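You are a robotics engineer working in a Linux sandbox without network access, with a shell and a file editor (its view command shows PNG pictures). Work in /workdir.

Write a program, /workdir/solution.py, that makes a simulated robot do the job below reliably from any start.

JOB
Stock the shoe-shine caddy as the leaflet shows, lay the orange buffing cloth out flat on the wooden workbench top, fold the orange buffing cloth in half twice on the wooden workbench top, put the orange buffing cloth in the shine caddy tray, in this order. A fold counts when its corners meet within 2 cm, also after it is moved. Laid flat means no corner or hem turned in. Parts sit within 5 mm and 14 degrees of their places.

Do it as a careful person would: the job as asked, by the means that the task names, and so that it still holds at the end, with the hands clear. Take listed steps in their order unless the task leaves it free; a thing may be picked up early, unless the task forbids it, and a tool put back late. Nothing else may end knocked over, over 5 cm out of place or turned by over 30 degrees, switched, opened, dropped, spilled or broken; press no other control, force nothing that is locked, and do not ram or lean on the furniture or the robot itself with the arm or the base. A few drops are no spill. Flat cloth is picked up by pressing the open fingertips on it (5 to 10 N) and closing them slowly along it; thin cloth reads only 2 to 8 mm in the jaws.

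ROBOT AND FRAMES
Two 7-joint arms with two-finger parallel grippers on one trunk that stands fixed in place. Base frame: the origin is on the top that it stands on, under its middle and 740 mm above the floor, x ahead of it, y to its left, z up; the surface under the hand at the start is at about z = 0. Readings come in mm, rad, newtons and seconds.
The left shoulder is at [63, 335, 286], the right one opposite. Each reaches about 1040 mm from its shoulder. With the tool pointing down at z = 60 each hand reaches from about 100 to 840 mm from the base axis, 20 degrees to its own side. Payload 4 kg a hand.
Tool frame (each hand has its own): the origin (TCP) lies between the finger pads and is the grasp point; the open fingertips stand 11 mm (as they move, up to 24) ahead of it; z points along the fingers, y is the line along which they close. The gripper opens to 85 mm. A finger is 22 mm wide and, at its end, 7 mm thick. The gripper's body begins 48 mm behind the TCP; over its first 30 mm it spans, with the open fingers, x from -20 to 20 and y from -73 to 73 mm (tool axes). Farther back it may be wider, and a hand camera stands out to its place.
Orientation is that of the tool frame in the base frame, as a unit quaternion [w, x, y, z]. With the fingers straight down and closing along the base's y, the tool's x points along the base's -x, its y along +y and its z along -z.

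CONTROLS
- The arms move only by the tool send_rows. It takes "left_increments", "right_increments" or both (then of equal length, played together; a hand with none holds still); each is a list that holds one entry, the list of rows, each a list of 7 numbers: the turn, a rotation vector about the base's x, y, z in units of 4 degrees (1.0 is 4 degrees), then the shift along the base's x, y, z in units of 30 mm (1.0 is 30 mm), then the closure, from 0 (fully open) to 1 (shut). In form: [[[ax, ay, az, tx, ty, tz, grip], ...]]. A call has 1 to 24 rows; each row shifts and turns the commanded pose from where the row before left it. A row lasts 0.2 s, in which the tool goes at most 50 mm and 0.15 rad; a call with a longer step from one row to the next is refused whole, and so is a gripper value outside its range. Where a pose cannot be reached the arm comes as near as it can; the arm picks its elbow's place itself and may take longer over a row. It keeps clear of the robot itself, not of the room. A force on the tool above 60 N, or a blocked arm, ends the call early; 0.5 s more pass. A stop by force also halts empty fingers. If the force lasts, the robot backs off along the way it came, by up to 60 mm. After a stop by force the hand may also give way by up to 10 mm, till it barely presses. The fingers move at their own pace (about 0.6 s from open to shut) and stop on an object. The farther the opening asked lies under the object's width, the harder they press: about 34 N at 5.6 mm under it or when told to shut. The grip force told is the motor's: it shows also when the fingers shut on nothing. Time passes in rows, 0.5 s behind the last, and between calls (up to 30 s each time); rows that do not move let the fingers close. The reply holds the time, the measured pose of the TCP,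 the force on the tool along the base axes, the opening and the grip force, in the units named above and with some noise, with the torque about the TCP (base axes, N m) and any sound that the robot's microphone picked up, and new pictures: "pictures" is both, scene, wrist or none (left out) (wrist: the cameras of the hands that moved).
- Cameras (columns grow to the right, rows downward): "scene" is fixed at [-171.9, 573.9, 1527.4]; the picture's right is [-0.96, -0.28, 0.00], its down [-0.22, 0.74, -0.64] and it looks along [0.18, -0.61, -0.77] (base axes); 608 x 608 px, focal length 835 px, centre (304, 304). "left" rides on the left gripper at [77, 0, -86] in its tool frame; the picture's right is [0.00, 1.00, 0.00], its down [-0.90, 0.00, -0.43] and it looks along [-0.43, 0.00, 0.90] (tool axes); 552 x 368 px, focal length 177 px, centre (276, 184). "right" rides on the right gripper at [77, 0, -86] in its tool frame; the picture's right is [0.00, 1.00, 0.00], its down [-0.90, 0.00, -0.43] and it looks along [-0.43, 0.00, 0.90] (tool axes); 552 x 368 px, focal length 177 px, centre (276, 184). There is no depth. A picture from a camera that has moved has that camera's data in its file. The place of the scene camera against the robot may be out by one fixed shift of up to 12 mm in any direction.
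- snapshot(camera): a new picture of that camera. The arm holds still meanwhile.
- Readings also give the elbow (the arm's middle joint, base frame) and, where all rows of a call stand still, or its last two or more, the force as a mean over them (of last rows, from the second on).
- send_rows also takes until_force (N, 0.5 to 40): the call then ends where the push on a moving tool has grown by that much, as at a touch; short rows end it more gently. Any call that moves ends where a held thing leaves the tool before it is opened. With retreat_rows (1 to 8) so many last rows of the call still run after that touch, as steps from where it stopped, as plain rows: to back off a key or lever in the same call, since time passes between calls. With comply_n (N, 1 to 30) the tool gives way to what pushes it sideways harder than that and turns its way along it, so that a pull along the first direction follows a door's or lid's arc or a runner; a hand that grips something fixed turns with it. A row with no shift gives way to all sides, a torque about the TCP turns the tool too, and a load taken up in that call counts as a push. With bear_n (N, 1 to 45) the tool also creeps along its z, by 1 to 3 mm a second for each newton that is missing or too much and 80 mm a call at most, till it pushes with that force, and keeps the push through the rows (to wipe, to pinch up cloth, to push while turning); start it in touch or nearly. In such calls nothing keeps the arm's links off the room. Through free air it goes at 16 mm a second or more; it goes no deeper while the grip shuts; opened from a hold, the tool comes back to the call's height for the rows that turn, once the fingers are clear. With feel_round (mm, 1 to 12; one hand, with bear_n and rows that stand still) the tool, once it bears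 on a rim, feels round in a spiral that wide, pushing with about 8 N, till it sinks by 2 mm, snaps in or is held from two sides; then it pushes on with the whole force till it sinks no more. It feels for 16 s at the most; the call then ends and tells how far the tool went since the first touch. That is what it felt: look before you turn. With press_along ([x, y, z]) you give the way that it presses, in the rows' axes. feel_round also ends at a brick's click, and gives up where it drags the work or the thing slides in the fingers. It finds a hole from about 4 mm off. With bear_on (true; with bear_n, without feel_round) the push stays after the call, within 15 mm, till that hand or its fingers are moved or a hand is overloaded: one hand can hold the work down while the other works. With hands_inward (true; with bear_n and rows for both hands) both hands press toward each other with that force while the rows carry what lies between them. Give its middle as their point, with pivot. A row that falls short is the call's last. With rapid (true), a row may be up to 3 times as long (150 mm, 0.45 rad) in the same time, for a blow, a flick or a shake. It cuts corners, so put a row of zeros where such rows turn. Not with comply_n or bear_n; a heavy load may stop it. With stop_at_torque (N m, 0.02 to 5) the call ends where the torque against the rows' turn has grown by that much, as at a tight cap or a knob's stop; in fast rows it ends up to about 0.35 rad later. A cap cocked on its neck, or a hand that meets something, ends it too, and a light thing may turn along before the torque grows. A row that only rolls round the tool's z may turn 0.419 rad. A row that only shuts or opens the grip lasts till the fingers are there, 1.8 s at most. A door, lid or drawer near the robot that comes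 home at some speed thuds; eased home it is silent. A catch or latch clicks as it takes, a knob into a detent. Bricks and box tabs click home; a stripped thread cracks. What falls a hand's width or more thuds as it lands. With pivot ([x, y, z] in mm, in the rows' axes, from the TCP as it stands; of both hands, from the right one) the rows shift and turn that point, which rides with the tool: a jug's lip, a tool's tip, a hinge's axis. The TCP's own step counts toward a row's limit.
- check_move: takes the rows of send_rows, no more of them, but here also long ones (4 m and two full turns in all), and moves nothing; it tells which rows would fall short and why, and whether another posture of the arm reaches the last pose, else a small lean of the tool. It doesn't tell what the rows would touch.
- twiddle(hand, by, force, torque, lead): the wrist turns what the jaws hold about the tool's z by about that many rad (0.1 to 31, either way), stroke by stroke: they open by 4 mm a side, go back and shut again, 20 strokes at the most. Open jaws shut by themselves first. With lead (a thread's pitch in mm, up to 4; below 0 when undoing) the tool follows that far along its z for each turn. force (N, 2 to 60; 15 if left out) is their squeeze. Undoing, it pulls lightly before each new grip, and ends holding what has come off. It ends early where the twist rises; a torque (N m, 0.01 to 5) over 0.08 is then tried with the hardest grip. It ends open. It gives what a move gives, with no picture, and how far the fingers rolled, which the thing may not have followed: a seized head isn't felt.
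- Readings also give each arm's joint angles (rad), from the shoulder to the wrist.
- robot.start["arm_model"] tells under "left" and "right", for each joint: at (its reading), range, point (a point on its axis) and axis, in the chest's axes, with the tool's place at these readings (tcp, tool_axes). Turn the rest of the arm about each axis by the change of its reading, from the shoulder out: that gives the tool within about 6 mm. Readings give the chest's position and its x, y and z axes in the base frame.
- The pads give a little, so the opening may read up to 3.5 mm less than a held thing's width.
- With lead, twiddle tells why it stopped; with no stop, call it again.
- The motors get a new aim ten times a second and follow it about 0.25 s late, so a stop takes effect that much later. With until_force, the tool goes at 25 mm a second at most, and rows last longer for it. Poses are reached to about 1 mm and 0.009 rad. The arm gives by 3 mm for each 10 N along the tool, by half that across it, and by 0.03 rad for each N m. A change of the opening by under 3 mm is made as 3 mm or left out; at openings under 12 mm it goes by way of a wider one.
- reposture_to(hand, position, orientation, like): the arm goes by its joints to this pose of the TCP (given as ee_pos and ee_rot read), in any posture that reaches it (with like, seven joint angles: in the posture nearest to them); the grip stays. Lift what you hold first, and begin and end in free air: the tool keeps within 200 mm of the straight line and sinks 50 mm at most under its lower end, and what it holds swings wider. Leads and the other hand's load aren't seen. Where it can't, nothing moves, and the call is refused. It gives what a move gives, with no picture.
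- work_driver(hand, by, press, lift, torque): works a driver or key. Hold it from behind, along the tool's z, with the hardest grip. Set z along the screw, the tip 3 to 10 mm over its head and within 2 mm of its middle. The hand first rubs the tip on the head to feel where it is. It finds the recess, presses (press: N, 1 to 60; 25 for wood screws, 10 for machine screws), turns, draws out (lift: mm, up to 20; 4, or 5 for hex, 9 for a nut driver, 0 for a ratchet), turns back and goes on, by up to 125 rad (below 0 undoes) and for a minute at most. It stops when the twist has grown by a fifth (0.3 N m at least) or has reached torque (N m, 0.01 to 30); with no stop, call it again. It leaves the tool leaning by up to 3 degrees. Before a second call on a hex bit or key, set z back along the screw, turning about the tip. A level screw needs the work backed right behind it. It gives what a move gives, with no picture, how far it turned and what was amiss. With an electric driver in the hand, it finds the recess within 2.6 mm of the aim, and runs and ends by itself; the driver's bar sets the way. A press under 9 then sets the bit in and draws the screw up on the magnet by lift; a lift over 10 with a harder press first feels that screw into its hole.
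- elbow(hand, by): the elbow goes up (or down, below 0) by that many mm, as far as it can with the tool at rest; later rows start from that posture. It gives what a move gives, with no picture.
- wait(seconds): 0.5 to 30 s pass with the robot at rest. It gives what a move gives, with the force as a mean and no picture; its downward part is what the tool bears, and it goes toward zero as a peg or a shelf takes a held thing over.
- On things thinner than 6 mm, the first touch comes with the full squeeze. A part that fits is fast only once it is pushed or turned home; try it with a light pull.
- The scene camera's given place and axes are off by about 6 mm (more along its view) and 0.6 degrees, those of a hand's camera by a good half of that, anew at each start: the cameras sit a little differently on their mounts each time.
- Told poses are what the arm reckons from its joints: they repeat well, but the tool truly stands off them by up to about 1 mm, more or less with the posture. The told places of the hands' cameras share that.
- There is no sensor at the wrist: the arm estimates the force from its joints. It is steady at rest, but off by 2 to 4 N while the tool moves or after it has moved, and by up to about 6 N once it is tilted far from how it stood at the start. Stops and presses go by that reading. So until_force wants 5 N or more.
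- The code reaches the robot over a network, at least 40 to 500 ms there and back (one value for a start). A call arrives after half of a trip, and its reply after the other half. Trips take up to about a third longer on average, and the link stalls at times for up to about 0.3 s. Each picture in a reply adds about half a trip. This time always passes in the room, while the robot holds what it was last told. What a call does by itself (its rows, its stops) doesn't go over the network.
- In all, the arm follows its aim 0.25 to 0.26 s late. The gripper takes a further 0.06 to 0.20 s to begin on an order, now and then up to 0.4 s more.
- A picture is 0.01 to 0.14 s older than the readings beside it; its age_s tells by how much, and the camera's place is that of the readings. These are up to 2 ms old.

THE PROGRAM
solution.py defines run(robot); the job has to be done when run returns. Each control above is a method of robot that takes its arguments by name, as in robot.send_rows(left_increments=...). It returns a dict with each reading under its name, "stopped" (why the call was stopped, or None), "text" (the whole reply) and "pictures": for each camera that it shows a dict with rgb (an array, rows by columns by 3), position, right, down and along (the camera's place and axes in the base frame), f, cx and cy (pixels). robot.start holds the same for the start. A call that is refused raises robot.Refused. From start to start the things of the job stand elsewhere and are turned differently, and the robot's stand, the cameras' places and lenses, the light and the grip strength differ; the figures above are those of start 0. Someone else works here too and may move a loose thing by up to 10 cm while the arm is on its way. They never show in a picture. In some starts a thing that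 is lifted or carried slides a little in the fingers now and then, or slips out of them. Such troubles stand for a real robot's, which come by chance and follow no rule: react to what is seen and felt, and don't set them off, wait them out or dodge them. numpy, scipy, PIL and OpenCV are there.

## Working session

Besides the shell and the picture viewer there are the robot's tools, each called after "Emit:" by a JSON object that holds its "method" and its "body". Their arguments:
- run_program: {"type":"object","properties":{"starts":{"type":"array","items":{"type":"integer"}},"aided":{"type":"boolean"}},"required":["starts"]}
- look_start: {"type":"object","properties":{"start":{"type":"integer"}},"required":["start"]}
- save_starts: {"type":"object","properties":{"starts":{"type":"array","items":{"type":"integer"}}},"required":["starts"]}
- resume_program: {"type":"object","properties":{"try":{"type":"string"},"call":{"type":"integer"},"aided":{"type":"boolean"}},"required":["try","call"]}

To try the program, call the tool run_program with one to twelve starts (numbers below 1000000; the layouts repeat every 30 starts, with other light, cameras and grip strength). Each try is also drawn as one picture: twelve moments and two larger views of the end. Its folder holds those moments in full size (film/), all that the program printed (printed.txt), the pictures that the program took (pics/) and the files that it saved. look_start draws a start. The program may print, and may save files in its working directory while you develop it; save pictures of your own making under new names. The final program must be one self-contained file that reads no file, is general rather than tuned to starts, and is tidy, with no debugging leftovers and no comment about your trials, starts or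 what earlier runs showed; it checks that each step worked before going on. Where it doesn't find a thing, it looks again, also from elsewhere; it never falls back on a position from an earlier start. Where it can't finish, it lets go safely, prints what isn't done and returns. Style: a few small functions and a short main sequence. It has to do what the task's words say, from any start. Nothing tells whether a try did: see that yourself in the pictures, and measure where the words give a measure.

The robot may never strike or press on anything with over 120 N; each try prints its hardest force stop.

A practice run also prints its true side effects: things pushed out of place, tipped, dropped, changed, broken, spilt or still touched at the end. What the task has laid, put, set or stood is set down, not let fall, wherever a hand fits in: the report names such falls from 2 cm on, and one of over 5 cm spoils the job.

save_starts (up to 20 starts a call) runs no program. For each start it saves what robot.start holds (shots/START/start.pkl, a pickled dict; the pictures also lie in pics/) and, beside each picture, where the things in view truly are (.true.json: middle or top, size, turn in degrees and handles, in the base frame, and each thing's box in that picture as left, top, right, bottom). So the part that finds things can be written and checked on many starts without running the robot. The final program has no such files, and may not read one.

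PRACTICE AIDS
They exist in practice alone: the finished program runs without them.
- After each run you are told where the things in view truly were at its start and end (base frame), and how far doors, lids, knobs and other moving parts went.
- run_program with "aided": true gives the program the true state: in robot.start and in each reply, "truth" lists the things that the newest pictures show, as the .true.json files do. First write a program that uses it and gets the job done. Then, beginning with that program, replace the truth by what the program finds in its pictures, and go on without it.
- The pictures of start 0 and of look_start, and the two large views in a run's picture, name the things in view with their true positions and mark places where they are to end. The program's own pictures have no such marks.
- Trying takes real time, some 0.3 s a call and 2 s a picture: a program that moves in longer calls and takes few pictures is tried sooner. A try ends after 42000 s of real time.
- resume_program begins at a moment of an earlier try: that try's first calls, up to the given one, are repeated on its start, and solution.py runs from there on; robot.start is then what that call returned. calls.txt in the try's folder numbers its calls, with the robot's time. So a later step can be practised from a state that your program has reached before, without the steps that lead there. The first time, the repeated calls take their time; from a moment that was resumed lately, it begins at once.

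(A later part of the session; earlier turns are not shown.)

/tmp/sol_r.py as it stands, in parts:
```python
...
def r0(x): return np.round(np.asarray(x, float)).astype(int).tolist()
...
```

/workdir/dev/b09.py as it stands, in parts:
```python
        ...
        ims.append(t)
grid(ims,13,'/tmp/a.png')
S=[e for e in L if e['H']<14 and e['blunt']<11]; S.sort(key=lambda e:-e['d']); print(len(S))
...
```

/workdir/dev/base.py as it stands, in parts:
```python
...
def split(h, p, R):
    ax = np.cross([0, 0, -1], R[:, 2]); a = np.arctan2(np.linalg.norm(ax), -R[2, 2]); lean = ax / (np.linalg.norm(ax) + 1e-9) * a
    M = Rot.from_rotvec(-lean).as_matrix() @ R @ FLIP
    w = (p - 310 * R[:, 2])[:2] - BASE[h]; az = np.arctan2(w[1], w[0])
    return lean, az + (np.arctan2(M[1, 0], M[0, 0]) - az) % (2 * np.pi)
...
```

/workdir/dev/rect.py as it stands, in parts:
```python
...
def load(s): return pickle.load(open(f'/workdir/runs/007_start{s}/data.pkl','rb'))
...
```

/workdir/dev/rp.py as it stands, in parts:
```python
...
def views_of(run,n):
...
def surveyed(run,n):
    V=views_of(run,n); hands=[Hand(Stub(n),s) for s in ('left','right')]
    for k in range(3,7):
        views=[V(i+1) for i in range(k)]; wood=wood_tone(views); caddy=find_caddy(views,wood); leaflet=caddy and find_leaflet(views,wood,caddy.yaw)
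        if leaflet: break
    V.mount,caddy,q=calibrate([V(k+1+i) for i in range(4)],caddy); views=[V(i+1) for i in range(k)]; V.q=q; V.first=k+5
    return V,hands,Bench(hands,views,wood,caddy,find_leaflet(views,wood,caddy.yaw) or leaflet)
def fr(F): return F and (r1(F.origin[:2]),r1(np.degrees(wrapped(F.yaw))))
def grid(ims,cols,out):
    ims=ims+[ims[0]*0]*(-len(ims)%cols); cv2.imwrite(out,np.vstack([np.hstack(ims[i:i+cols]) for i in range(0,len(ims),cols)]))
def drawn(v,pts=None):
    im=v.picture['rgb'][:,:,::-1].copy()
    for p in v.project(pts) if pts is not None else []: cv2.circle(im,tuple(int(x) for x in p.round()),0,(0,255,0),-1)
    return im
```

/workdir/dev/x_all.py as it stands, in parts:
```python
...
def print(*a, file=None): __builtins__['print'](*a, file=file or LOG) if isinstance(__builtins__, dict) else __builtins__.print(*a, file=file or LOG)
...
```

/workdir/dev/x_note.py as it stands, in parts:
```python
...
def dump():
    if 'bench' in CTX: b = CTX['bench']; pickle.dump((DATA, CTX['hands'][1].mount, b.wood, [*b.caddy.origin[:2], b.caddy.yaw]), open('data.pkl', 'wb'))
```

```bash
cd /workdir; sed -n 150,354p dev/p3_find.py
```

```text
    x, quality = max(map(fit_from, product((-4, 0, 4), (-4, 0, 4), (-3, 3))), key=lambda fit: fit[1])
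    all_drawn(x)
    return x[:6], Frame(*x[6:]), quality


def depth_in(cells):
    """How far each cell of the plan lies inside these cells; below zero outside them."""
    return (ndimage.distance_transform_edt(cells) - ndimage.distance_transform_edt(~cells)).astype(np.float32) * PLAN.cell


class Heap:
    """Something soft that lies on the bench, known by the cells that it covers. It narrows toward its top."""

    def __init__(self, cells):
        self.nearness = 999 + depth_in(cells)

    def distance(self, points):
        narrower = np.interp(points[..., 2], [35, 45, 150], [-18, 0, 60])
        return np.maximum(999 - PLAN.at(self.nearness, points) + narrower, points[..., 2] - 150)


def plate_of(leaflet):
    return Solid(leaflet.world(LEAFLET.mean(0)), [210, 3, 153], leaflet.axes @ turn([-np.pi / 6, 0, 0]))


def block(frame, u, v, top):
    return Solid(frame.world([np.mean(u), np.mean(v), 0]), [np.ptp(u) / 2, np.ptp(v) / 2, top], frame.axes)


class Bench:
    """What stands on the bench, as solids to keep clear of, and the middle of the room between the caddy and the shirt.

    Its frame is that in which the caddy is first seen, with y toward the wall.
    """

    def __init__(self, hands, views, wood, caddy, leaflet):
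        bare = np.max([view.at(coloured(view, wood, 'wood'), PLAN.points) for view in views], axis=0) > 0.6
        bare = largest_patch(ndimage.binary_opening(bare, iterations=4))
        blue = pooled(views, [coloured(view, wood, 'blue') for view in views], PLAN.points) > 0.3
        (start, near, _), (end, wall, _) = np.percentile(caddy.local(PLAN.points[bare]), [0.05, 99.95], axis=0)
        start = min(start, caddy.local(hands[0].shoulder)[0] - 45)
        self.wood, self.frame, self.caddy = wood, caddy, caddy
        self.top = block(caddy, (start, end), (near, wall), 9).distance(PLAN.points) < 0
        shirt = Heap(largest_patch(ndimage.binary_opening(blue & self.top & ~bare, iterations=3)))
        beyond = [((-2000, 2000), (wall, 2000)), ((min(end, 530) + 20, 2000), (-2000, 2000)),
                  ((-2000, 2000), (-2000, near - 480)), ((-2000, start - 45), (wall - 300, 2000))]
        board, walls = block(caddy, (-120, 230), (-155, 155), 12), [block(caddy, u, v, 2000) for u, v in beyond]
        self.fixed = robot_solids(hands) + [shirt, board] + walls
        for hand in hands:
            hand.walls = walls
        strips = caddy.world([[(u, v, 50) for v in np.arange(wall - 470, wall - 100, 10)] for u in range(-120, -600, -5)])
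        width = 5 * len(list(takewhile(lambda strip: shirt.distance(strip).min() > 0, strips)))
        self.middle = caddy.world([-120 - max(width, 360) / 2, wall - 290, 0])
        self.furnish(leaflet, [])
        self.find_brink(near)

    def find_brink(self, near):
        """Finds where the widest free way leads to the bench's front edge; the brink's x points off the bench."""
        ways = self.frame.world([[(u, v, 5) for v in np.arange(near, near + 400, 20)] for u in range(-150, -500, -4)])
        self.brink = Frame(*ways[clearance(ways, 0, self.fixed).argmax(), 0, :2], self.frame.yaw - np.pi / 2)
        self.top |= np.linalg.norm(PLAN.points - self.brink.origin, axis=-1) < 120

    def part(self, kind):
        return next((part for part in self.parts if part.kind is kind), None)

    def others(self, kind):
        return [part for part in self.parts if part.kind is not kind]

    def furnish(self, leaflet, parts):
        self.leaflet, self.parts = leaflet, parts
        self.steady = self.fixed + [block(self.caddy, *extent) for extent in CADDY]
        self.standing = self.steady + [plate_of(leaflet)]
        self.solids = self.standing + [part.solid() for part in parts]


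# ---------------------------------------------------------------- the parts

class Kind:
    """A part that is round about its axis.

    Its profile and the rings that show on it are (height, radius) pairs; so is its mark, a patch of these colours.
    A flat part is known by the light ring printed on its lid, a long one by its outline.
    """

    def __init__(self, name, well, profile, rings, mark, colours, grip):
        self.name, self.well, self.rings, self.mark, self.colours, self.grip = name, well, rings, mark, colours, grip
        self.heights, self.radii = np.array(profile, float).T
        self.length, self.width = self.heights[-1], 2 * self.radii.max()
        self.flat = self.length < self.width

    def radius(self, height):
        return np.interp(height, self.heights, self.radii, -1, -1)


TIN = [(0, 27), (24, 27)], [(24, 21.6)], (24, 25)
KINDS = [
    Kind('black tin', WELLS[0], *TIN, ('black', 'grey'), 17),
    Kind('tan tin', WELLS[1], *TIN, ('orange',), 17),
    Kind('bottle', WELLS[2], [(0, 17.6), (46, 18), (55, 12), (71, 12)], [(1, 17.4), (56, 12), (71, 12)], (65, 13), ('red',), 36),
    Kind('dauber', WELLS[3], [(0, 10), (38, 8.3), (55, 9.5), (62, 14), (69, 14), (70, 12.5), (86, 13.5)], [(0, 9.5), (70, 13), (86, 12.9)],
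         (80, 13), ('black',), 65),
]


class Part:
    """A part where it is: the middle of its foot, and its axis."""

    def __init__(self, kind, foot, axis):
        self.kind, self.foot, self.axis = kind, np.array(foot, float), unit(axis)
        across = unit(np.cross(UP if abs(self.axis[2]) < 0.8 else [0, 1, 0], self.axis))
        self.axes = np.array([across, np.cross(self.axis, across), self.axis]).T

    def at(self, height):
        return self.foot + times(height, self.axis)

    def placed(self, pos, rot):
        return Part(self.kind, pos + rot @ self.foot, rot @ self.axis)

    def solid(self):
        return Solid(self.at(self.kind.length / 2), [self.kind.width / 2, 0, self.kind.length / 2], self.axes)

    def hides(self, points, eye):
        steps = points[:, None] + np.array([1.5, 3, 6, 10, 15, 22, 30, 40, 55, 70])[:, None] * unit(eye - points)[:, None]
        x, y, height = np.moveaxis((steps - self.foot) @ self.axes, -1, 0)
        return (np.hypot(x, y) < self.kind.radius(height) - 0.3).any(1)

    def edges(self, eye):
        """The rings and the two sides that make up the part's outline as seen from the eye."""
        kind, (x, y, _) = self.kind, (eye - self.foot) @ self.axes
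        edges = [circle(UP * height, radius, 3 * int(radius)) for height, radius in kind.rings]
        heights = np.arange(2, kind.length - 1, 2.5)
        for side in () if kind.flat else (-1, 1):
            out = heading(np.arctan2(y, x) + side * arccos(kind.radius(heights) / np.hypot(x, y)))
            below, above = (times(kind.radius(heights + step), out) + times(heights + step, UP) for step in (-0.5, 0.5))
            edges.append(np.stack([(below + above) / 2, unit(above - below)], 1))
        return placed(np.concatenate(edges), self.axes, self.foot)


def in_caddy(caddy, points):
    return (abs(caddy.local(points)[..., :2]) < [112, 146]).all(-1)


def fit_part(part, views, caddy, spread, reaches, axes=np.eye(3)):
    """Shifts and turns a part, by about the spread along and about the axes, till it fits the views."""
    def moved(x, points, ways):
        rot = turn(axes @ x[3:])
        return (points - middle) @ rot.T + middle + axes @ x[:3], ways @ rot.T

    def outline(x):
        return [view.drawn(np.stack(moved(x, edges[:, 0], edges[:, 1]), 1), shown) for view, edges, shown in models]

    for some in (reaches[:-2], reaches[-2:]):
        middle, models = part.at(part.kind.length / 2), []
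        for view in views:
            edges = part.edges(view.eye)
            sunk = in_caddy(caddy, edges[:, 0]) & (edges[:, 0, 2] < BLOCK_TOP + 1)
            models.append((view, edges, ~part.hides(edges[:, 0], view.eye) & ~sunk))
        x, quality = fit_edges(outline, np.zeros(6), spread, [view.lines if part.kind.flat else view.edges for view in views], some)
        part = Part(part.kind, *moved(x, part.foot, part.axis))
    return part, quality


def marks_of(kind, views, bench, near):
    """The likeliest places of a part's mark: a round patch of its colour at the same place in all views.

    The wells, whose floors are coloured too, are searched only from near by.
    """
    middle, reach = (np.mean([view.pos for view in views], axis=0), 390) if near is None else (near, 150)
    plan, (height, radius) = Plan(3.0, np.subtract(middle, reach), (2 * reach, 2 * reach)), kind.mark
    images = [coloured(view, bench.wood, *kind.colours) for view in views]
    margin = bench.leaflet.world(leaflet_edges()[:, 0])
    for view, image in zip(views, images):
        ahead = margin[(margin - view.eye) @ view.axes[2] > 20]
        if len(ahead):
            cv2.fillConvexPoly(image, cv2.convexHull(view.project(ahead).round().astype(np.int32)), 0)
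    distance = np.hypot(*np.mgrid[-16:17, -16:17]) * plan.cell
    disc, ring = distance < radius, abs(distance - radius - 10) < 5
    kernel = (disc / disc.sum() - ring / ring.sum()).astype(np.float32)
    inside, levels = in_caddy(bench.caddy, plan.points), np.arange(18, height + 32, 6)
    open_to = (PLAN.at(bench.top, plan.points) > 0.5) & ~(inside & (bench.caddy.local(plan.points)[..., 1] < -65) & (near is None))
    open_to &= (abs(bench.leaflet.local(plan.points)[..., :2]) > [210, 96]).any(-1)
    scores = np.array([cv2.filter2D(pooled(views, images, plan.points + UP * (z - 3), 2), -1, kernel)
                       * open_to * ~(inside & (z < 36)) for z in levels])
    peaks = np.argwhere((scores == ndimage.maximum_filter(scores, (7, 9, 9))) & (scores > 0.15))
    peaks = sorted(peaks, key=lambda peak: -scores[tuple(peak)])[:5]
    return [(at_height(plan.points[row, column], levels[level]), scores[level, row, column]) for level, row, column in peaks]


def find_part(kind, views, bench, others, near=None):
    """Tries each likely mark with the part standing and lying or leaning, and keeps what fits best in outline and colour."""
    height, found = kind.mark[0], []
    for mark, score in marks_of(kind, views, bench, near):
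        if any(other.solid().distance(mark) < 6 for other in others):
            continue
        around = heading(np.arange(16) * np.pi / 8)
        axes = [UP, *(unit(UP + 0.35 * around[::3]) if kind.flat else unit(around + UP * np.clip((mark[2] - 30) / 50, 0, 1)))]
        rough = [fit_part(Part(kind, mark - height * axis, axis), views, bench.caddy, [3, 3, 5, 0.1, 0.1, 0.1], (4, 4, 3, 2))
                 for axis in axes]
        for part, _ in sorted(rough, key=lambda fit: -fit[1])[:3]:
            part, quality = fit_part(part, views, bench.caddy, [4, 4, 5, 0.25, 0.25, 0.25], (4, 3, 2, 2, 1.5))
            if part.at([0, kind.length])[:, 2].min() > -6:
                found.append((quality * score ** 0.5, part))
    merit, part = max(found, key=lambda fit: fit[0], default=(0, None))
    return part if merit > (0.22 if near is None else 0.38) else None
```

```bash
cd /workdir; sed -n 1,150p dev/p3_find.py; sed -n 85,125p runs/072_start98/calls.txt | tr '\n' ';'; cat dev/mkr.sh dev/mks.sh dev/mkf.sh; cd dev; cat > b11.py <<'E'
from rp import *
V,hands,b=surveyed('072',98); print(len(V),V.first,fr(b.caddy)); pickle.dump((V.mount,b),open('/tmp/b98.pkl','wb'))
calls=[l.split() for l in open('/workdir/runs/072_start98/calls.txt') if 'snapshot' in l]
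for k in range(V.first,len(V)+1): print(k,calls[k-1][0],r0(V(k).pos),end='; ')
E
python3 b11.py
```

```text
# ---------------------------------------------------------------- the bench, the caddy and the leaflet

ANY = (-9, 9)
COLOURS = {  # ranges of the four tones, counted from those of the bench's wood
    'wood': [(-0.07, 0.08), (-0.1, 0.13), ANY, ANY],
    'brown': [(-0.08, 0.22), ANY, ANY, (0.08, 9)],
    'orange': [(0.14, 9), (-0.17, 9), ANY, ANY],
    'red': [(0.28, 9), (-9, -0.1), ANY, ANY],
    'black': [(-9, -0.04), ANY, (-9, -0.45), ANY],
    'grey': [(-9, -0.13), (-9, -0.18), ANY, ANY],
    'white': [(-0.3, -0.11), (-0.45, -0.21), (-0.3, 9), ANY],
    'blue': [(-9, -0.3), (-9, -0.45), (-9, -0.35), ANY],
}
WELLS = np.array([[-74, -110.4, 18.7], [-10.5, -110.4, 18.7], [44, -110.4, 18.7], [87, -110.4, 18.7]])
WELL_RADII, BLOCK_TOP, RIM = (27.9, 27.9, 18.9, 10.9), 28.0, 44.0
CADDY = [((-112, 112), (-146, -70), BLOCK_TOP), ((-112, 112), (-74.7, -67.7), RIM), ((-112, 112), (139, 146), RIM),
         ((-112, -105), (-74, 146), RIM), ((105, 112), (-74, 146), RIM)]
TRAY = np.array([0, 36, 18.0])
LEAFLET = np.array([[-210, -96, 0], [210, -96, 0], [210, 57, 265], [-210, 57, 265]])


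class Plan:
    """The bench seen from above, as a grid."""

    def __init__(self, cell, corner, size):
        self.cell, self.corner = cell, np.array(corner[:2], float)
        rows, columns = np.mgrid[:int(size[1] / cell), :int(size[0] / cell)]
        self.points = self.place(np.stack([columns, rows], -1))

    def place(self, pixels):
        xy = self.corner + np.asarray(pixels, float) * self.cell
        return np.concatenate([xy, np.full_like(xy[..., :1], 3.0)], -1)

    def at(self, grid, points):
        return sample(grid.astype(np.float32, copy=False), (points[..., :2] - self.corner) / self.cell)


PLAN = Plan(2.0, (-150, -1150), (1120, 1650))


def wood_tone(views):
    pixels = np.concatenate([view.tones[view.free > 0] for view in views])
    red, yellow = pixels[:, 0], pixels[:, 1]
    return np.median(pixels[(red > 0.1) & (red < 0.4) & (yellow > 0.28) & (yellow > 1.35 * red)], axis=0)


def coloured(view, wood, *names):
    """For each pixel, from 0 to 1, how well it has one of these colours."""
    tone, ranges = view.tones - wood, np.array([COLOURS[name] for name in names], np.float32)
    inside = np.max([np.minimum(tone - bounds[:, 0], bounds[:, 1] - tone).min(-1) for bounds in ranges], axis=0)
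    return np.clip(0.5 + inside / 0.06, 0, 1) * view.free


def pooled(views, images, points, least=1):
    """The images' mean value at each point, over the views that see it."""
    return sum(view.at(image, points) for view, image in zip(views, images)) / np.maximum(
        sum(view.at(view.free, points) for view in views), least)


def largest_patch(mask):
    labels, count = ndimage.label(mask)
    return labels == 1 + np.bincount(labels.ravel())[1:].argmax() if count else mask


def caddy_edges():
    rims = [circle(at_height(well, BLOCK_TOP), radius, int(radius) + 10) for well, radius in zip(WELLS, WELL_RADII)]
    walls = [line([-105, -146, BLOCK_TOP], [105, -146, BLOCK_TOP], 20), line([-100, 146, RIM], [100, 146, RIM], 12)]
    walls += [line([-100, v, RIM], [100, v, RIM], 16) for v in (-74.7, -67.7)]
    walls += [line([u, -62, RIM], [u, 135, RIM], 14) for u in (-112, -105, 105, 112)]
    walls += [line([u, -140, BLOCK_TOP], [u, -80, BLOCK_TOP], 8) for u in (-112, 112)]
    return np.concatenate(rims + walls + [circle(well, 19.8, 30) for well in WELLS[:2]])


def leaflet_edges():
    return np.concatenate([line(LEAFLET[k - 1], LEAFLET[k], 30) for k in range(4)])


def finger_edges(view):
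    y, z = view.gap / 2, tip_ahead(view.gap)
    ends = [((11, y + 1, z), (11, y + 6, z), 8), ((9, y, z), (-9, y, z), 12), ((-11, y, z - 2), (-11, y, z - 33), 20),
            ((11, y + 7, z - 1), (11, y + 7, z - 6), 5)]
    edges = [line(np.multiply(a, [1, side, 1]), np.multiply(b, [1, side, 1]), count) for a, b, count in ends for side in (-1, 1)]
    return placed(np.concatenate(edges), view.rot, view.pos)


def fit_frame(frame, edges, views, spread, reaches, shown=lambda view, points: True):
    """Shifts and turns a thing on the bench till its edges fit the views."""
    def outline(x):
        moved = Frame(*x)
        return [view.drawn(placed(edges, moved.axes, moved.origin), mask) for view, mask in zip(views, masks)]

    masks = [shown(view, frame.world(edges[:, 0])) for view in views]
    x, quality = fit_edges(outline, [*frame.origin[:2], frame.yaw], [spread, spread, spread / 150],
                           [view.edges for view in views], reaches)
    return Frame(*x), quality


def find_caddy(views, wood):
    brown = pooled(views, [coloured(view, wood, 'brown') for view in views], PLAN.points + UP * 30)
    patch = largest_patch(cv2.blur((cv2.blur(brown, (9, 9)) > 0.5).astype(np.float32), (25, 25)) > 0.55)
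    if not 0.6 < patch.sum() * PLAN.cell ** 2 / (224 * 292) < 1.5:
        return None
    a, b, c, _ = cv2.boxPoints(cv2.minAreaRect(PLAN.points[patch][:, :2].astype(np.float32)))
    yaw = bearing(min(a - b, c - b, key=np.linalg.norm))
    caddy, quality = max((fit_frame(Frame(*(a + c) / 2, yaw + flip), caddy_edges(), views, 10, (6, 5, 4, 3, 2, 2))
                          for flip in (0, np.pi)), key=lambda fit: fit[1])
    return caddy if quality > 0.25 else None


def find_leaflet(views, wood, facing):
    """Seeks the leaflet by its white margin, and fits its outline."""
    whites, yaws = [coloured(view, wood, 'white') for view in views], facing + np.radians(np.arange(-50, 51, 2.5))
    foot = PLAN.points[::3, ::3][abs(cv2.blur(pooled(views, whites, PLAN.points), (7, 7)) - 0.5)[::3, ::3] < 0.3]
    if len(foot) == 0:
        return None
    along, scores = np.linspace(-190, 190, 7), 0
    rows = [(-0.04, along, -2), (0.025, along, 2), (0.975, along, 1), (1.04, along, -1)]
    rows += [(up, (-x, x), weight) for up in (0.08, 0.35, 0.62, 0.9) for x, weight in ((202, 1), (221, -1))]
    for up, xs, weight in rows:
        points = times(xs, [1, 0, 0]) + up * (LEAFLET[3] - LEAFLET[0])
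        white = pooled(views, whites, PLAN.points + UP * points[0, 2])
        scores += weight * np.array([PLAN.at(white, foot[:, None] + points @ axes.T).mean(1) for axes in turn(times(yaws, UP))])
    k, cell = np.unravel_index(scores.argmax(), scores.shape)
    rough = Frame(*(foot[cell] + 96 * heading(yaws[k] + np.pi / 2))[:2], yaws[k])
    return fit_frame(rough, leaflet_edges(), views, 10, (8, 8, 6, 6, 4, 3, 2, 2))[0] if scores.max() > 3 else None


def calibrate(views, caddy):
    """Finds the camera's true mount from the open fingers and from the caddy as seen from several sides."""
    first, edges = views[0], caddy_edges()
    fingers = finger_edges(first)
    lit = edge_image(np.max([view.picture['rgb'] for view in views], axis=0))

    def fingers_drawn(x):
        first.remount(np.r_[x, 0, 0, 0][:6])
        return [(first.drawn(fingers)[0], np.ones(len(fingers)))]

    def all_drawn(x):
        for view in views:
            view.remount(x[:6])
        moved = Frame(*x[6:])
        return [view.drawn(placed(edges, moved.axes, moved.origin)) for view in views] + fingers_drawn(x[:6])

    def fit_from(guess):
        shifted = fit_edges(fingers_drawn, guess, [5, 5, 5], [lit], (6, 4, 3, 2, 2))[0]
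        return fit_edges(all_drawn, [*shifted, 0, 0, 0, *caddy.origin[:2], caddy.yaw], [3, 3, 3, 0.008, 0.008, 0.008, 6, 6, 0.03],
                         [view.edges for view in views] + [lit], (7, 5, 4, 3, 3, 2, 2, 1.5))

85 170.8 s send_rows;86 173.6 s send_rows;87 175.4 s send_rows;88 178.0 s send_rows;89 180.2 s send_rows;90 182.1 s send_rows;91 183.2 s send_rows;92 187.4 s reposture_to;93 188.3 s send_rows;94 188.6 s snapshot;95 189.7 s send_rows;96 193.4 s reposture_to;97 194.4 s send_rows;98 194.6 s snapshot;99 195.7 s send_rows;100 200.7 s reposture_to;101 202.2 s send_rows;102 202.5 s snapshot;103 202.9 s check_move;104 208.0 s send_rows;105 208.2 s snapshot;106 212.2 s send_rows;107 218.6 s reposture_to;108 220.1 s send_rows;109 220.3 s snapshot;110 220.7 s check_move;111 224.3 s send_rows;112 224.5 s snapshot;113 227.5 s send_rows;114 229.9 s reposture_to;115 230.8 s send_rows;116 231.0 s snapshot;117 231.4 s check_move;118 233.2 s send_rows;119 233.4 s snapshot;120 233.8 s check_move;121 235.7 s send_rows;122 235.9 s snapshot;123 240.7 s send_rows;124 245.1 s reposture_to;125 246.0 s send_rows;cd /workdir/dev; ./mk.sh p0_head p1_view p2_arm p3_find p4_stock p4b_leaflet p5_cloth x_spy x_note x_emb x_try
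#!/bin/bash
cd /workdir/dev; ./mk.sh p0_head p1_view p2_arm p3_find p4_stock x_spy x_stock
#!/bin/bash
# the clean build
cd /workdir/dev; cat p0_head.py p1_view.py p2_arm.py p3_find.py p4_stock.py p4b_leaflet.py p5_cloth.py p6_main.py | grep -vE "^\s*note\(" | python3 -c "
import re,sys; sys.stdout.write(re.sub(r'\n{4,}', '\n\n\n', sys.stdin.read()))" > ../solution.py; python3 -m py_compile ../solution.py; wc -l ../solution.py; date
167 8 ([144.7, -534.0], -90.2)
8 31 [215, -724, 320]; 9 34 [130, -653, 320]; 10 37 [45, -723, 321]; 11 41 [5, -697, 166]; 12 44 [5, -697, 165]; 13 49 [-18, -733, 108]; 14 54 [28, -466, 86]; 15 62 [185, -534, 380]; 16 66 [185, -654, 381]; 17 70 [35, -460, 166]; 18 73 [35, -461, 165]; 19 77 [97, -796, 165]; 20 80 [97, -797, 165]; 21 84 [84, -817, 100]; 22 94 [184, -534, 381]; 23 98 [185, -654, 380]; 24 102 [82, -737, 165]; 25 105 [82, -738, 166]; 26 109 [34, -523, 165]; 27 112 [34, -523, 165]; 28 116 [214, -723, 321]; 29 119 [129, -654, 320]; 30 122 [44, -724, 320]; 31 126 [234, -594, 320]; 32 129 [150, -524, 320]; 33 132 [64, -594, 321]; 34 136 [160, -210, 166]; 35 140 [160, -209, 166]; 36 144 [34, -522, 166]; 37 147 [35, -523, 165]; 38 151 [214, -724, 320]; 39 154 [130, -654, 321]; 40 157 [45, -724, 321]; 41 161 [235, -594, 320]; 42 164 [149, -523, 320]; 43 167 [64, -593, 321]; 44 171 [243, -233, 166]; 45 174 [244, -232, 166]; 46 178 [35, -522, 165]; 47 182 [34, -524, 165]; 48 186 [214, -724, 320]; 49 189 [129, -653, 320]; 50 192 [45, -724, 321]; 51 196 [234, -594, 320]; 52 199 [150, -524, 320]; 53 202 [64, -594, 321]; 54 206 [273, -864, 320]; 55 209 [190, -794, 320]; 56 212 [105, -864, 320]; 57 216 [414, -735, 320]; 58 219 [329, -664, 321]; 59 222 [244, -734, 321]; 60 226 [335, -354, 320]; 61 229 [251, -284, 320]; 62 232 [165, -353, 320]; 63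 236 [163, -172, 165]; 64 239 [164, -172, 165]; 65 243 [34, -523, 166]; 66 246 [34, -524, 165]; 67 250 [213, -724, 320]; 68 253 [130, -653, 321]; 69 256 [45, -724, 320]; 70 260 [234, -594, 320]; 71 263 [150, -524, 320]; 72 266 [64, -593, 321]; 73 270 [274, -864, 320]; 74 273 [189, -793, 321]; 75 276 [104, -864, 320]; 76 280 [414, -734, 320]; 77 283 [330, -664, 320]; 78 286 [244, -735, 320]; 79 290 [335, -354, 320]; 80 293 [250, -284, 320]; 81 296 [166, -353, 321]; 82 300 [163, -171, 165]; 83 304 [164, -170, 166]; 84 308 [215, -723, 320]; 85 311 [129, -654, 321]; 86 314 [44, -724, 321]; 87 318 [235, -594, 320]; 88 321 [150, -524, 320]; 89 324 [65, -594, 320]; 90 328 [92, -714, 166]; 91 331 [93, -717, 165]; 92 336 [92, -717, 125]; 93 341 [34, -577, 96]; 94 349 [184, -533, 380]; 95 353 [185, -655, 380]; 96 357 [34, -577, 165]; 97 360 [34, -578, 164]; 98 364 [230, -844, 165]; 99 367 [230, -844, 165]; 100 371 [229, -852, 102]; 101 377 [47, -632, 123]; 102 385 [185, -533, 381]; 103 389 [185, -654, 380]; 104 393 [33, -620, 165]; 105 396 [33, -621, 165]; 106 400 [34, -458, 165]; 107 403 [35, -460, 165]; 108 407 [159, -208, 165]; 109 410 [159, -207, 165]; 110 414 [34, -522, 166]; 111 417 [34, -525, 165]; 112 421 [213, -724, 320]; 113 424 [129, -653, 320]; 114 427 [44, -724, 320]; 115 431 [235, -594, 320]; 116 434 [150, -524, 320]; 117 437 [64, -593, 321]; 118 441 [157, -208, 165]; 119 445 [158, -207, 166]; 120 449 [34, -522, 166]; 121 452 [35, -526, 165]; 122 456 [213, -724, 320]; 123 459 [129, -653, 320]; 124 462 [44, -724, 320]; 125 466 [235, -594, 320]; 126 469 [150, -524, 320]; 127 472 [64, -593, 321]; 128 476 [245, -234, 165]; 129 479 [246, -233, 166]; 130 483 [34, -523, 166]; 131 487 [34, -523, 165]; 132 491 [214, -724, 321]; 133 494 [129, -654, 320]; 134 497 [45, -724, 320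]; 135 501 [235, -594, 320]; 136 504 [150, -523, 320]; 137 507 [65, -594, 319]; 138 511 [274, -864, 320]; 139 514 [189, -793, 320]; 140 517 [104, -864, 321]; 141 521 [414, -734, 320]; 142 524 [329, -664, 321]; 143 527 [245, -735, 321]; 144 531 [335, -353, 320]; 145 534 [250, -285, 320]; 146 537 [166, -352, 320]; 147 541 [163, -172, 166]; 148 544 [163, -171, 165]; 149 548 [33, -522, 166]; 150 551 [35, -523, 166]; 151 555 [214, -724, 320]; 152 558 [130, -653, 320]; 153 561 [45, -724, 320]; 154 565 [235, -594, 320]; 155 568 [149, -524, 320]; 156 571 [65, -593, 321]; 157 575 [274, -864, 321]; 158 578 [189, -794, 320]; 159 581 [104, -864, 320]; 160 585 [414, -735, 320]; 161 588 [329, -664, 321]; 162 591 [245, -734, 321]; 163 595 [335, -355, 320]; 164 598 [250, -284, 320]; 165 601 [165, -353, 321]; 166 605 [163, -172, 165]; 167 609 [164, -171, 166]; 
```

```bash
cd /workdir/dev; cat > b12.py <<'E'
from rp import *
V=views_of('072',98); V.mount,b=pickle.load(open('/tmp/b98.pkl','rb')); ims=[]
for k in (19,21,24,25,28,29,30,56,98,99):
    v=V(k); im=drawn(v); cv2.putText(im,str(k),(3,15),0,.5,(255,255,255),1); ims.append(im)
grid(ims[:9],3,'/tmp/a.png')
E
python3 b12.py; cat x_stock.py; cat x_try.py | head -40; cat x_emb.py | cut -c1-200 | head; cat mk.sh
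```

```text
note = note_stock
def run(robot):
    spy = Spy(robot); hands = [Hand(spy, s) for s in ('left', 'right')]; bench = None
    try:
        bench = survey(hands); T = spy.T
        e = lambda F, t: (r1(F.origin[:2] - t['centre'][:2]), r1(np.degrees(wrapped(F.yaw - np.radians(t['yaw'])))))
        if T: log('survey', spy.t, e(bench.caddy, T['wooden shine caddy']), e(bench.leaflet, T['caddy leaflet']), r1(hands[1].mount[:3]))
        for kind in KINDS: stock(hands[1], bench, kind)
        log('done', spy.t)
    except Exception:
        import traceback; log(traceback.format_exc()[-500:])
    if bench: pickle.dump((DATA, hands[1].mount, bench.wood, [*bench.caddy.origin[:2], bench.caddy.yaw]), open('data.pkl', 'wb'))
_trailing = trailing
def trailing(hang, drop, roll=0.0):
    return np.array([[-230, 335, 0], [-130, 130, 0], [-70, 50, 0], [-25, 28, 0], [0, drop, 0]]) if hang == 280 else _trailing(hang, drop, roll)
def stroke2(carry, opening, force, drift):
    paths, gaps = {}, {}
    for hand in carry.poses:
        gaps[hand] = np.linspace(hand.opening, opening, 12)[1:]
        paths[hand] = [(hand.pos + drift[hand] * g / opening + (tip_ahead(hand.opening) - tip_ahead(g)) * hand.rot[:, 2], hand.rot) for g in gaps[hand]]
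    return send(paths, gaps, bear_n=force)
def series(spy, carry, tag):
    hs = list(carry.poses); out = []
    for i in range(9):
        K = carry.lane.local(true_cloth()[1]); tip = carry.lane.local(np.mean([h.pos + 24 * h.rot[:, 2] for h in hs], 0)); low = np.argsort(K[:, 2])[:2] if not i else low
        out.append((spy.last.get('time_s'), *r0(K[low, 0] - tip[0])))
        if i < 7: spy.check_move(right_increments=[[[0, 0, 0, 0, 0, 0.01, 1]]])
        else: spy.wait(seconds=0.5)
    log(tag, out, r0(K[low, 2] - tip[2]))
def offsets(carry, rows, **k):
    hs = list(carry.poses); t = SPY[0].t
    ok = send({h: [(h.pos + carry.lane.axes @ [x, 0, z], h.rot) for x, z in rows] for h in hs}, {h: [0] * len(rows) for h in hs}, **k)
    log('rows', len(rows), ok, round(SPY[0].t - t, 2), [(h.gap, r0(h.force)) for h in hs])
def trial(spy, hands, bench):
    bench.frame = bench.caddy; bench.find_brink(-207); measure_brink(hands, bench); LIMIT[0] = spy.t + 400
    sheet = find_cloth(hands, bench, bench.middle); note('flat', sheet, 'F'); held = true_cloth()[1][[0, 3]]
    for n in range(3):
        carry = get_ready(hands, spreads(hands, bench, sheet, held, 0)); hs = list(carry.poses); t = spy.t
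        pinch_up(carry); note('carry', carry); carry.widen(min(230 - carry.span(5), 0), 3)
        move(*carry.rest(2)[:4], step=28); [h.raise_elbow() for h in hs]; tauten(carry); move(*[carry.at(5)] * 6); note('hang', carry)
        if n == 0:
            series(spy, carry, 'rest')
            offsets(carry, [(49, 0), (98, 0), (49, 0), (0, 0)]); series(spy, carry, 'pump49')
            offsets(carry, [(49, 0)]); series(spy, carry, 'step49'); move(*[carry.at(5)] * 12, step=10)
        offsets(carry, [(70, 0), (120, 0), (60, 0), (0, -10), (40, -100), (80, -185), (110, -240), (150, -280)], rapid=True)
        log('after', r0(carry.lane.local(true_cloth()[1])))
        move(*carry.rest(8), step=16); note('laid', carry); log('laid', r0(carry.lane.local(true_cloth()[1])))
        move(carry.at(-1, up=-6)); grip(hs, 0, rows=4, bear_n=6); mid = np.mean([h.pos for h in hs], 0)
        stroke2(carry, carry.gap + 8, 6, {h: 20 * carry.lane.axes[:, 0] + 18 * unit((h.pos - mid) * [1, 1, 0]) for h in hs}); log([r0(carry.lane.axes.T @ h.force) for h in hs]); lift_off(hs)
        held = [h.pos for h in hs]; rise(hands, bench.solids)
        sheet = find_cloth(hands, bench, carry.lane.world([-CLOTH / 2, 0, 0])); note('flat', sheet, 's')

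def resumed(robot):
    import zlib, base64
    d = pickle.loads(zlib.decompress(base64.b64decode(b'eJzt23+w5fdd1/H9lYQ4sWM7WuKkYGWUicXUSJEpmMm9NnVu6JoMBCzDj7bZzd7kLiTZNNmYRBIbCvk5i1PpaQVkSgDLKP6Y2I7aMq13BVtRpETtoJUfVtpiKR2I9Uconbbevefeze73vfvO
    if 'left_ee_pos' not in spy.start: spy.start.update(spy.wait(seconds=0.5))
    hands = [Hand(spy, s) for s in ('left', 'right')]; hands[1].mount = d['mount']; b = Bench.__new__(Bench)
    for h in hands: h.opening = h.gap if h.gap > 20 else 0
    b.wood, b.caddy, b.top, b.middle = d['wood'], Frame(*d['caddy']), d['top'], d['middle']; b.fixed = [Solid(*s) if isinstance(s, tuple) else Heap(s) for s in d['fixed']]
    b.furnish(Frame(*b.caddy.world([170, 345, 0])[:2], b.caddy.yaw), [Part(k, b.caddy.world(k.well), UP) for k in KINDS]); CTX.update(hands=hands, bench=b); LIMIT[0] = 1e9
    return spy, hands, b
#!/bin/bash
cd /workdir/dev; F=""; for f in "$@"; do F="$F $f.py"; done; cat $F > ../solution.py; python3 -m py_compile ../solution.py; date
```

View /tmp/a.png

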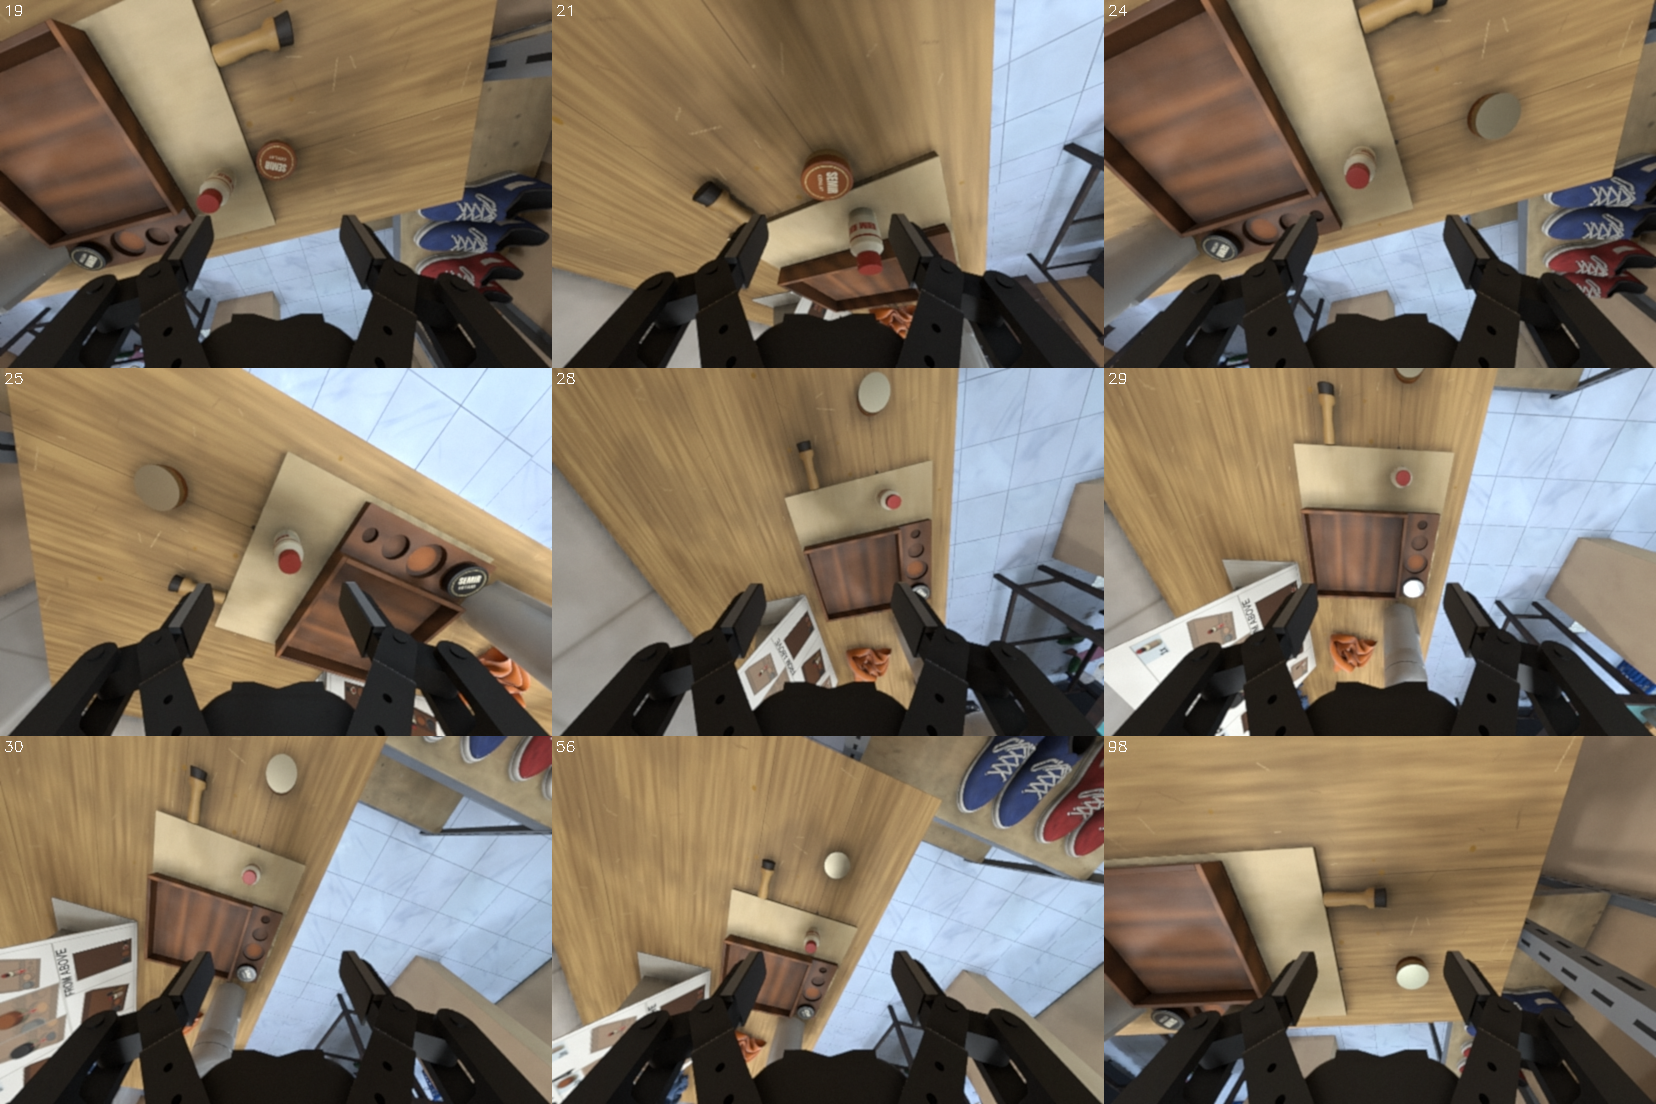

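```bash
cd /workdir/dev; mkdir -p old072; cp p?_*.py p4b_leaflet.py old072/; cat ed.py; cat > b13.py <<'E'
from rp import *
V=views_of('072',98); V.mount,b=pickle.load(open('/tmp/b98.pkl','rb'))
for k,(x,y),(bx,by) in ((24,(393,116),(230,100)),(25,(158,120),(280,140)),(28,(322,25),(290,130)),(30,(281,38),(220,125)),(56,(285,129),(230,190)),(98,(308,238),(170,140))):
    v=V(k); t=v.tones-b.wood; print(k,t[y-4:y+5,x-4:x+5].mean((0,1)).round(2),t[by-4:by+5,bx-4:bx+5].mean((0,1)).round(2))
E
python3 b13.py; grep -h "left the tool" -r ../runs/*/printed.txt | head -3; grep -n "lost\|stopped" x_spy.py t_all.py | head
```

```text
import re
class F:
    def __init__(s,p): s.p='/workdir/dev/'+p+'.py';s.s=open(s.p).read()
    def sub(s,name,new,kind='def'):
        m=re.search(r'^%s %s[(:].*?(?=^\n\n|\Z)'%(kind,name),s.s,re.S|re.M);assert m,name
        s.s=s.s[:m.start()]+new.lstrip('\n')+s.s[m.end()+(0 if new else 2):]
    def rep(s,a,b,n=1):
        assert s.s.count(a)==n,(a,s.s.count(a));s.s=s.s.replace(a,b)
    def __enter__(s): return s
    def __exit__(s,t,*a):
        if t is None: open(s.p,'w').write(s.s)
24 [-0.12 -0.14 -0.39 -0.03] [-0.1  -0.14  0.17 -0.01]
25 [-0.06 -0.1  -0.25  0.  ] [-0.07 -0.08 -0.25 -0.02]
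28 [-0.16 -0.21 -0.05 -0.04] [-0.09 -0.1  -0.17 -0.03]
30 [-0.14 -0.2   0.04 -0.02] [-0.1  -0.14  0.14 -0.01]
56 [-0.15 -0.2   0.05 -0.03] [-0.1  -0.14  0.23 -0.02]
98 [-0.21 -0.23  0.27 -0.07] [-0.1  -0.14  0.25 -0.02]
x_spy.py:29:            print(s.n, s.t, '<'.join(who), name[:4], {a: b for a, b in k.items() if np.isscalar(b) and a != 'hand'} or '', 'STOP' if rep.get('stopped') else '',
```

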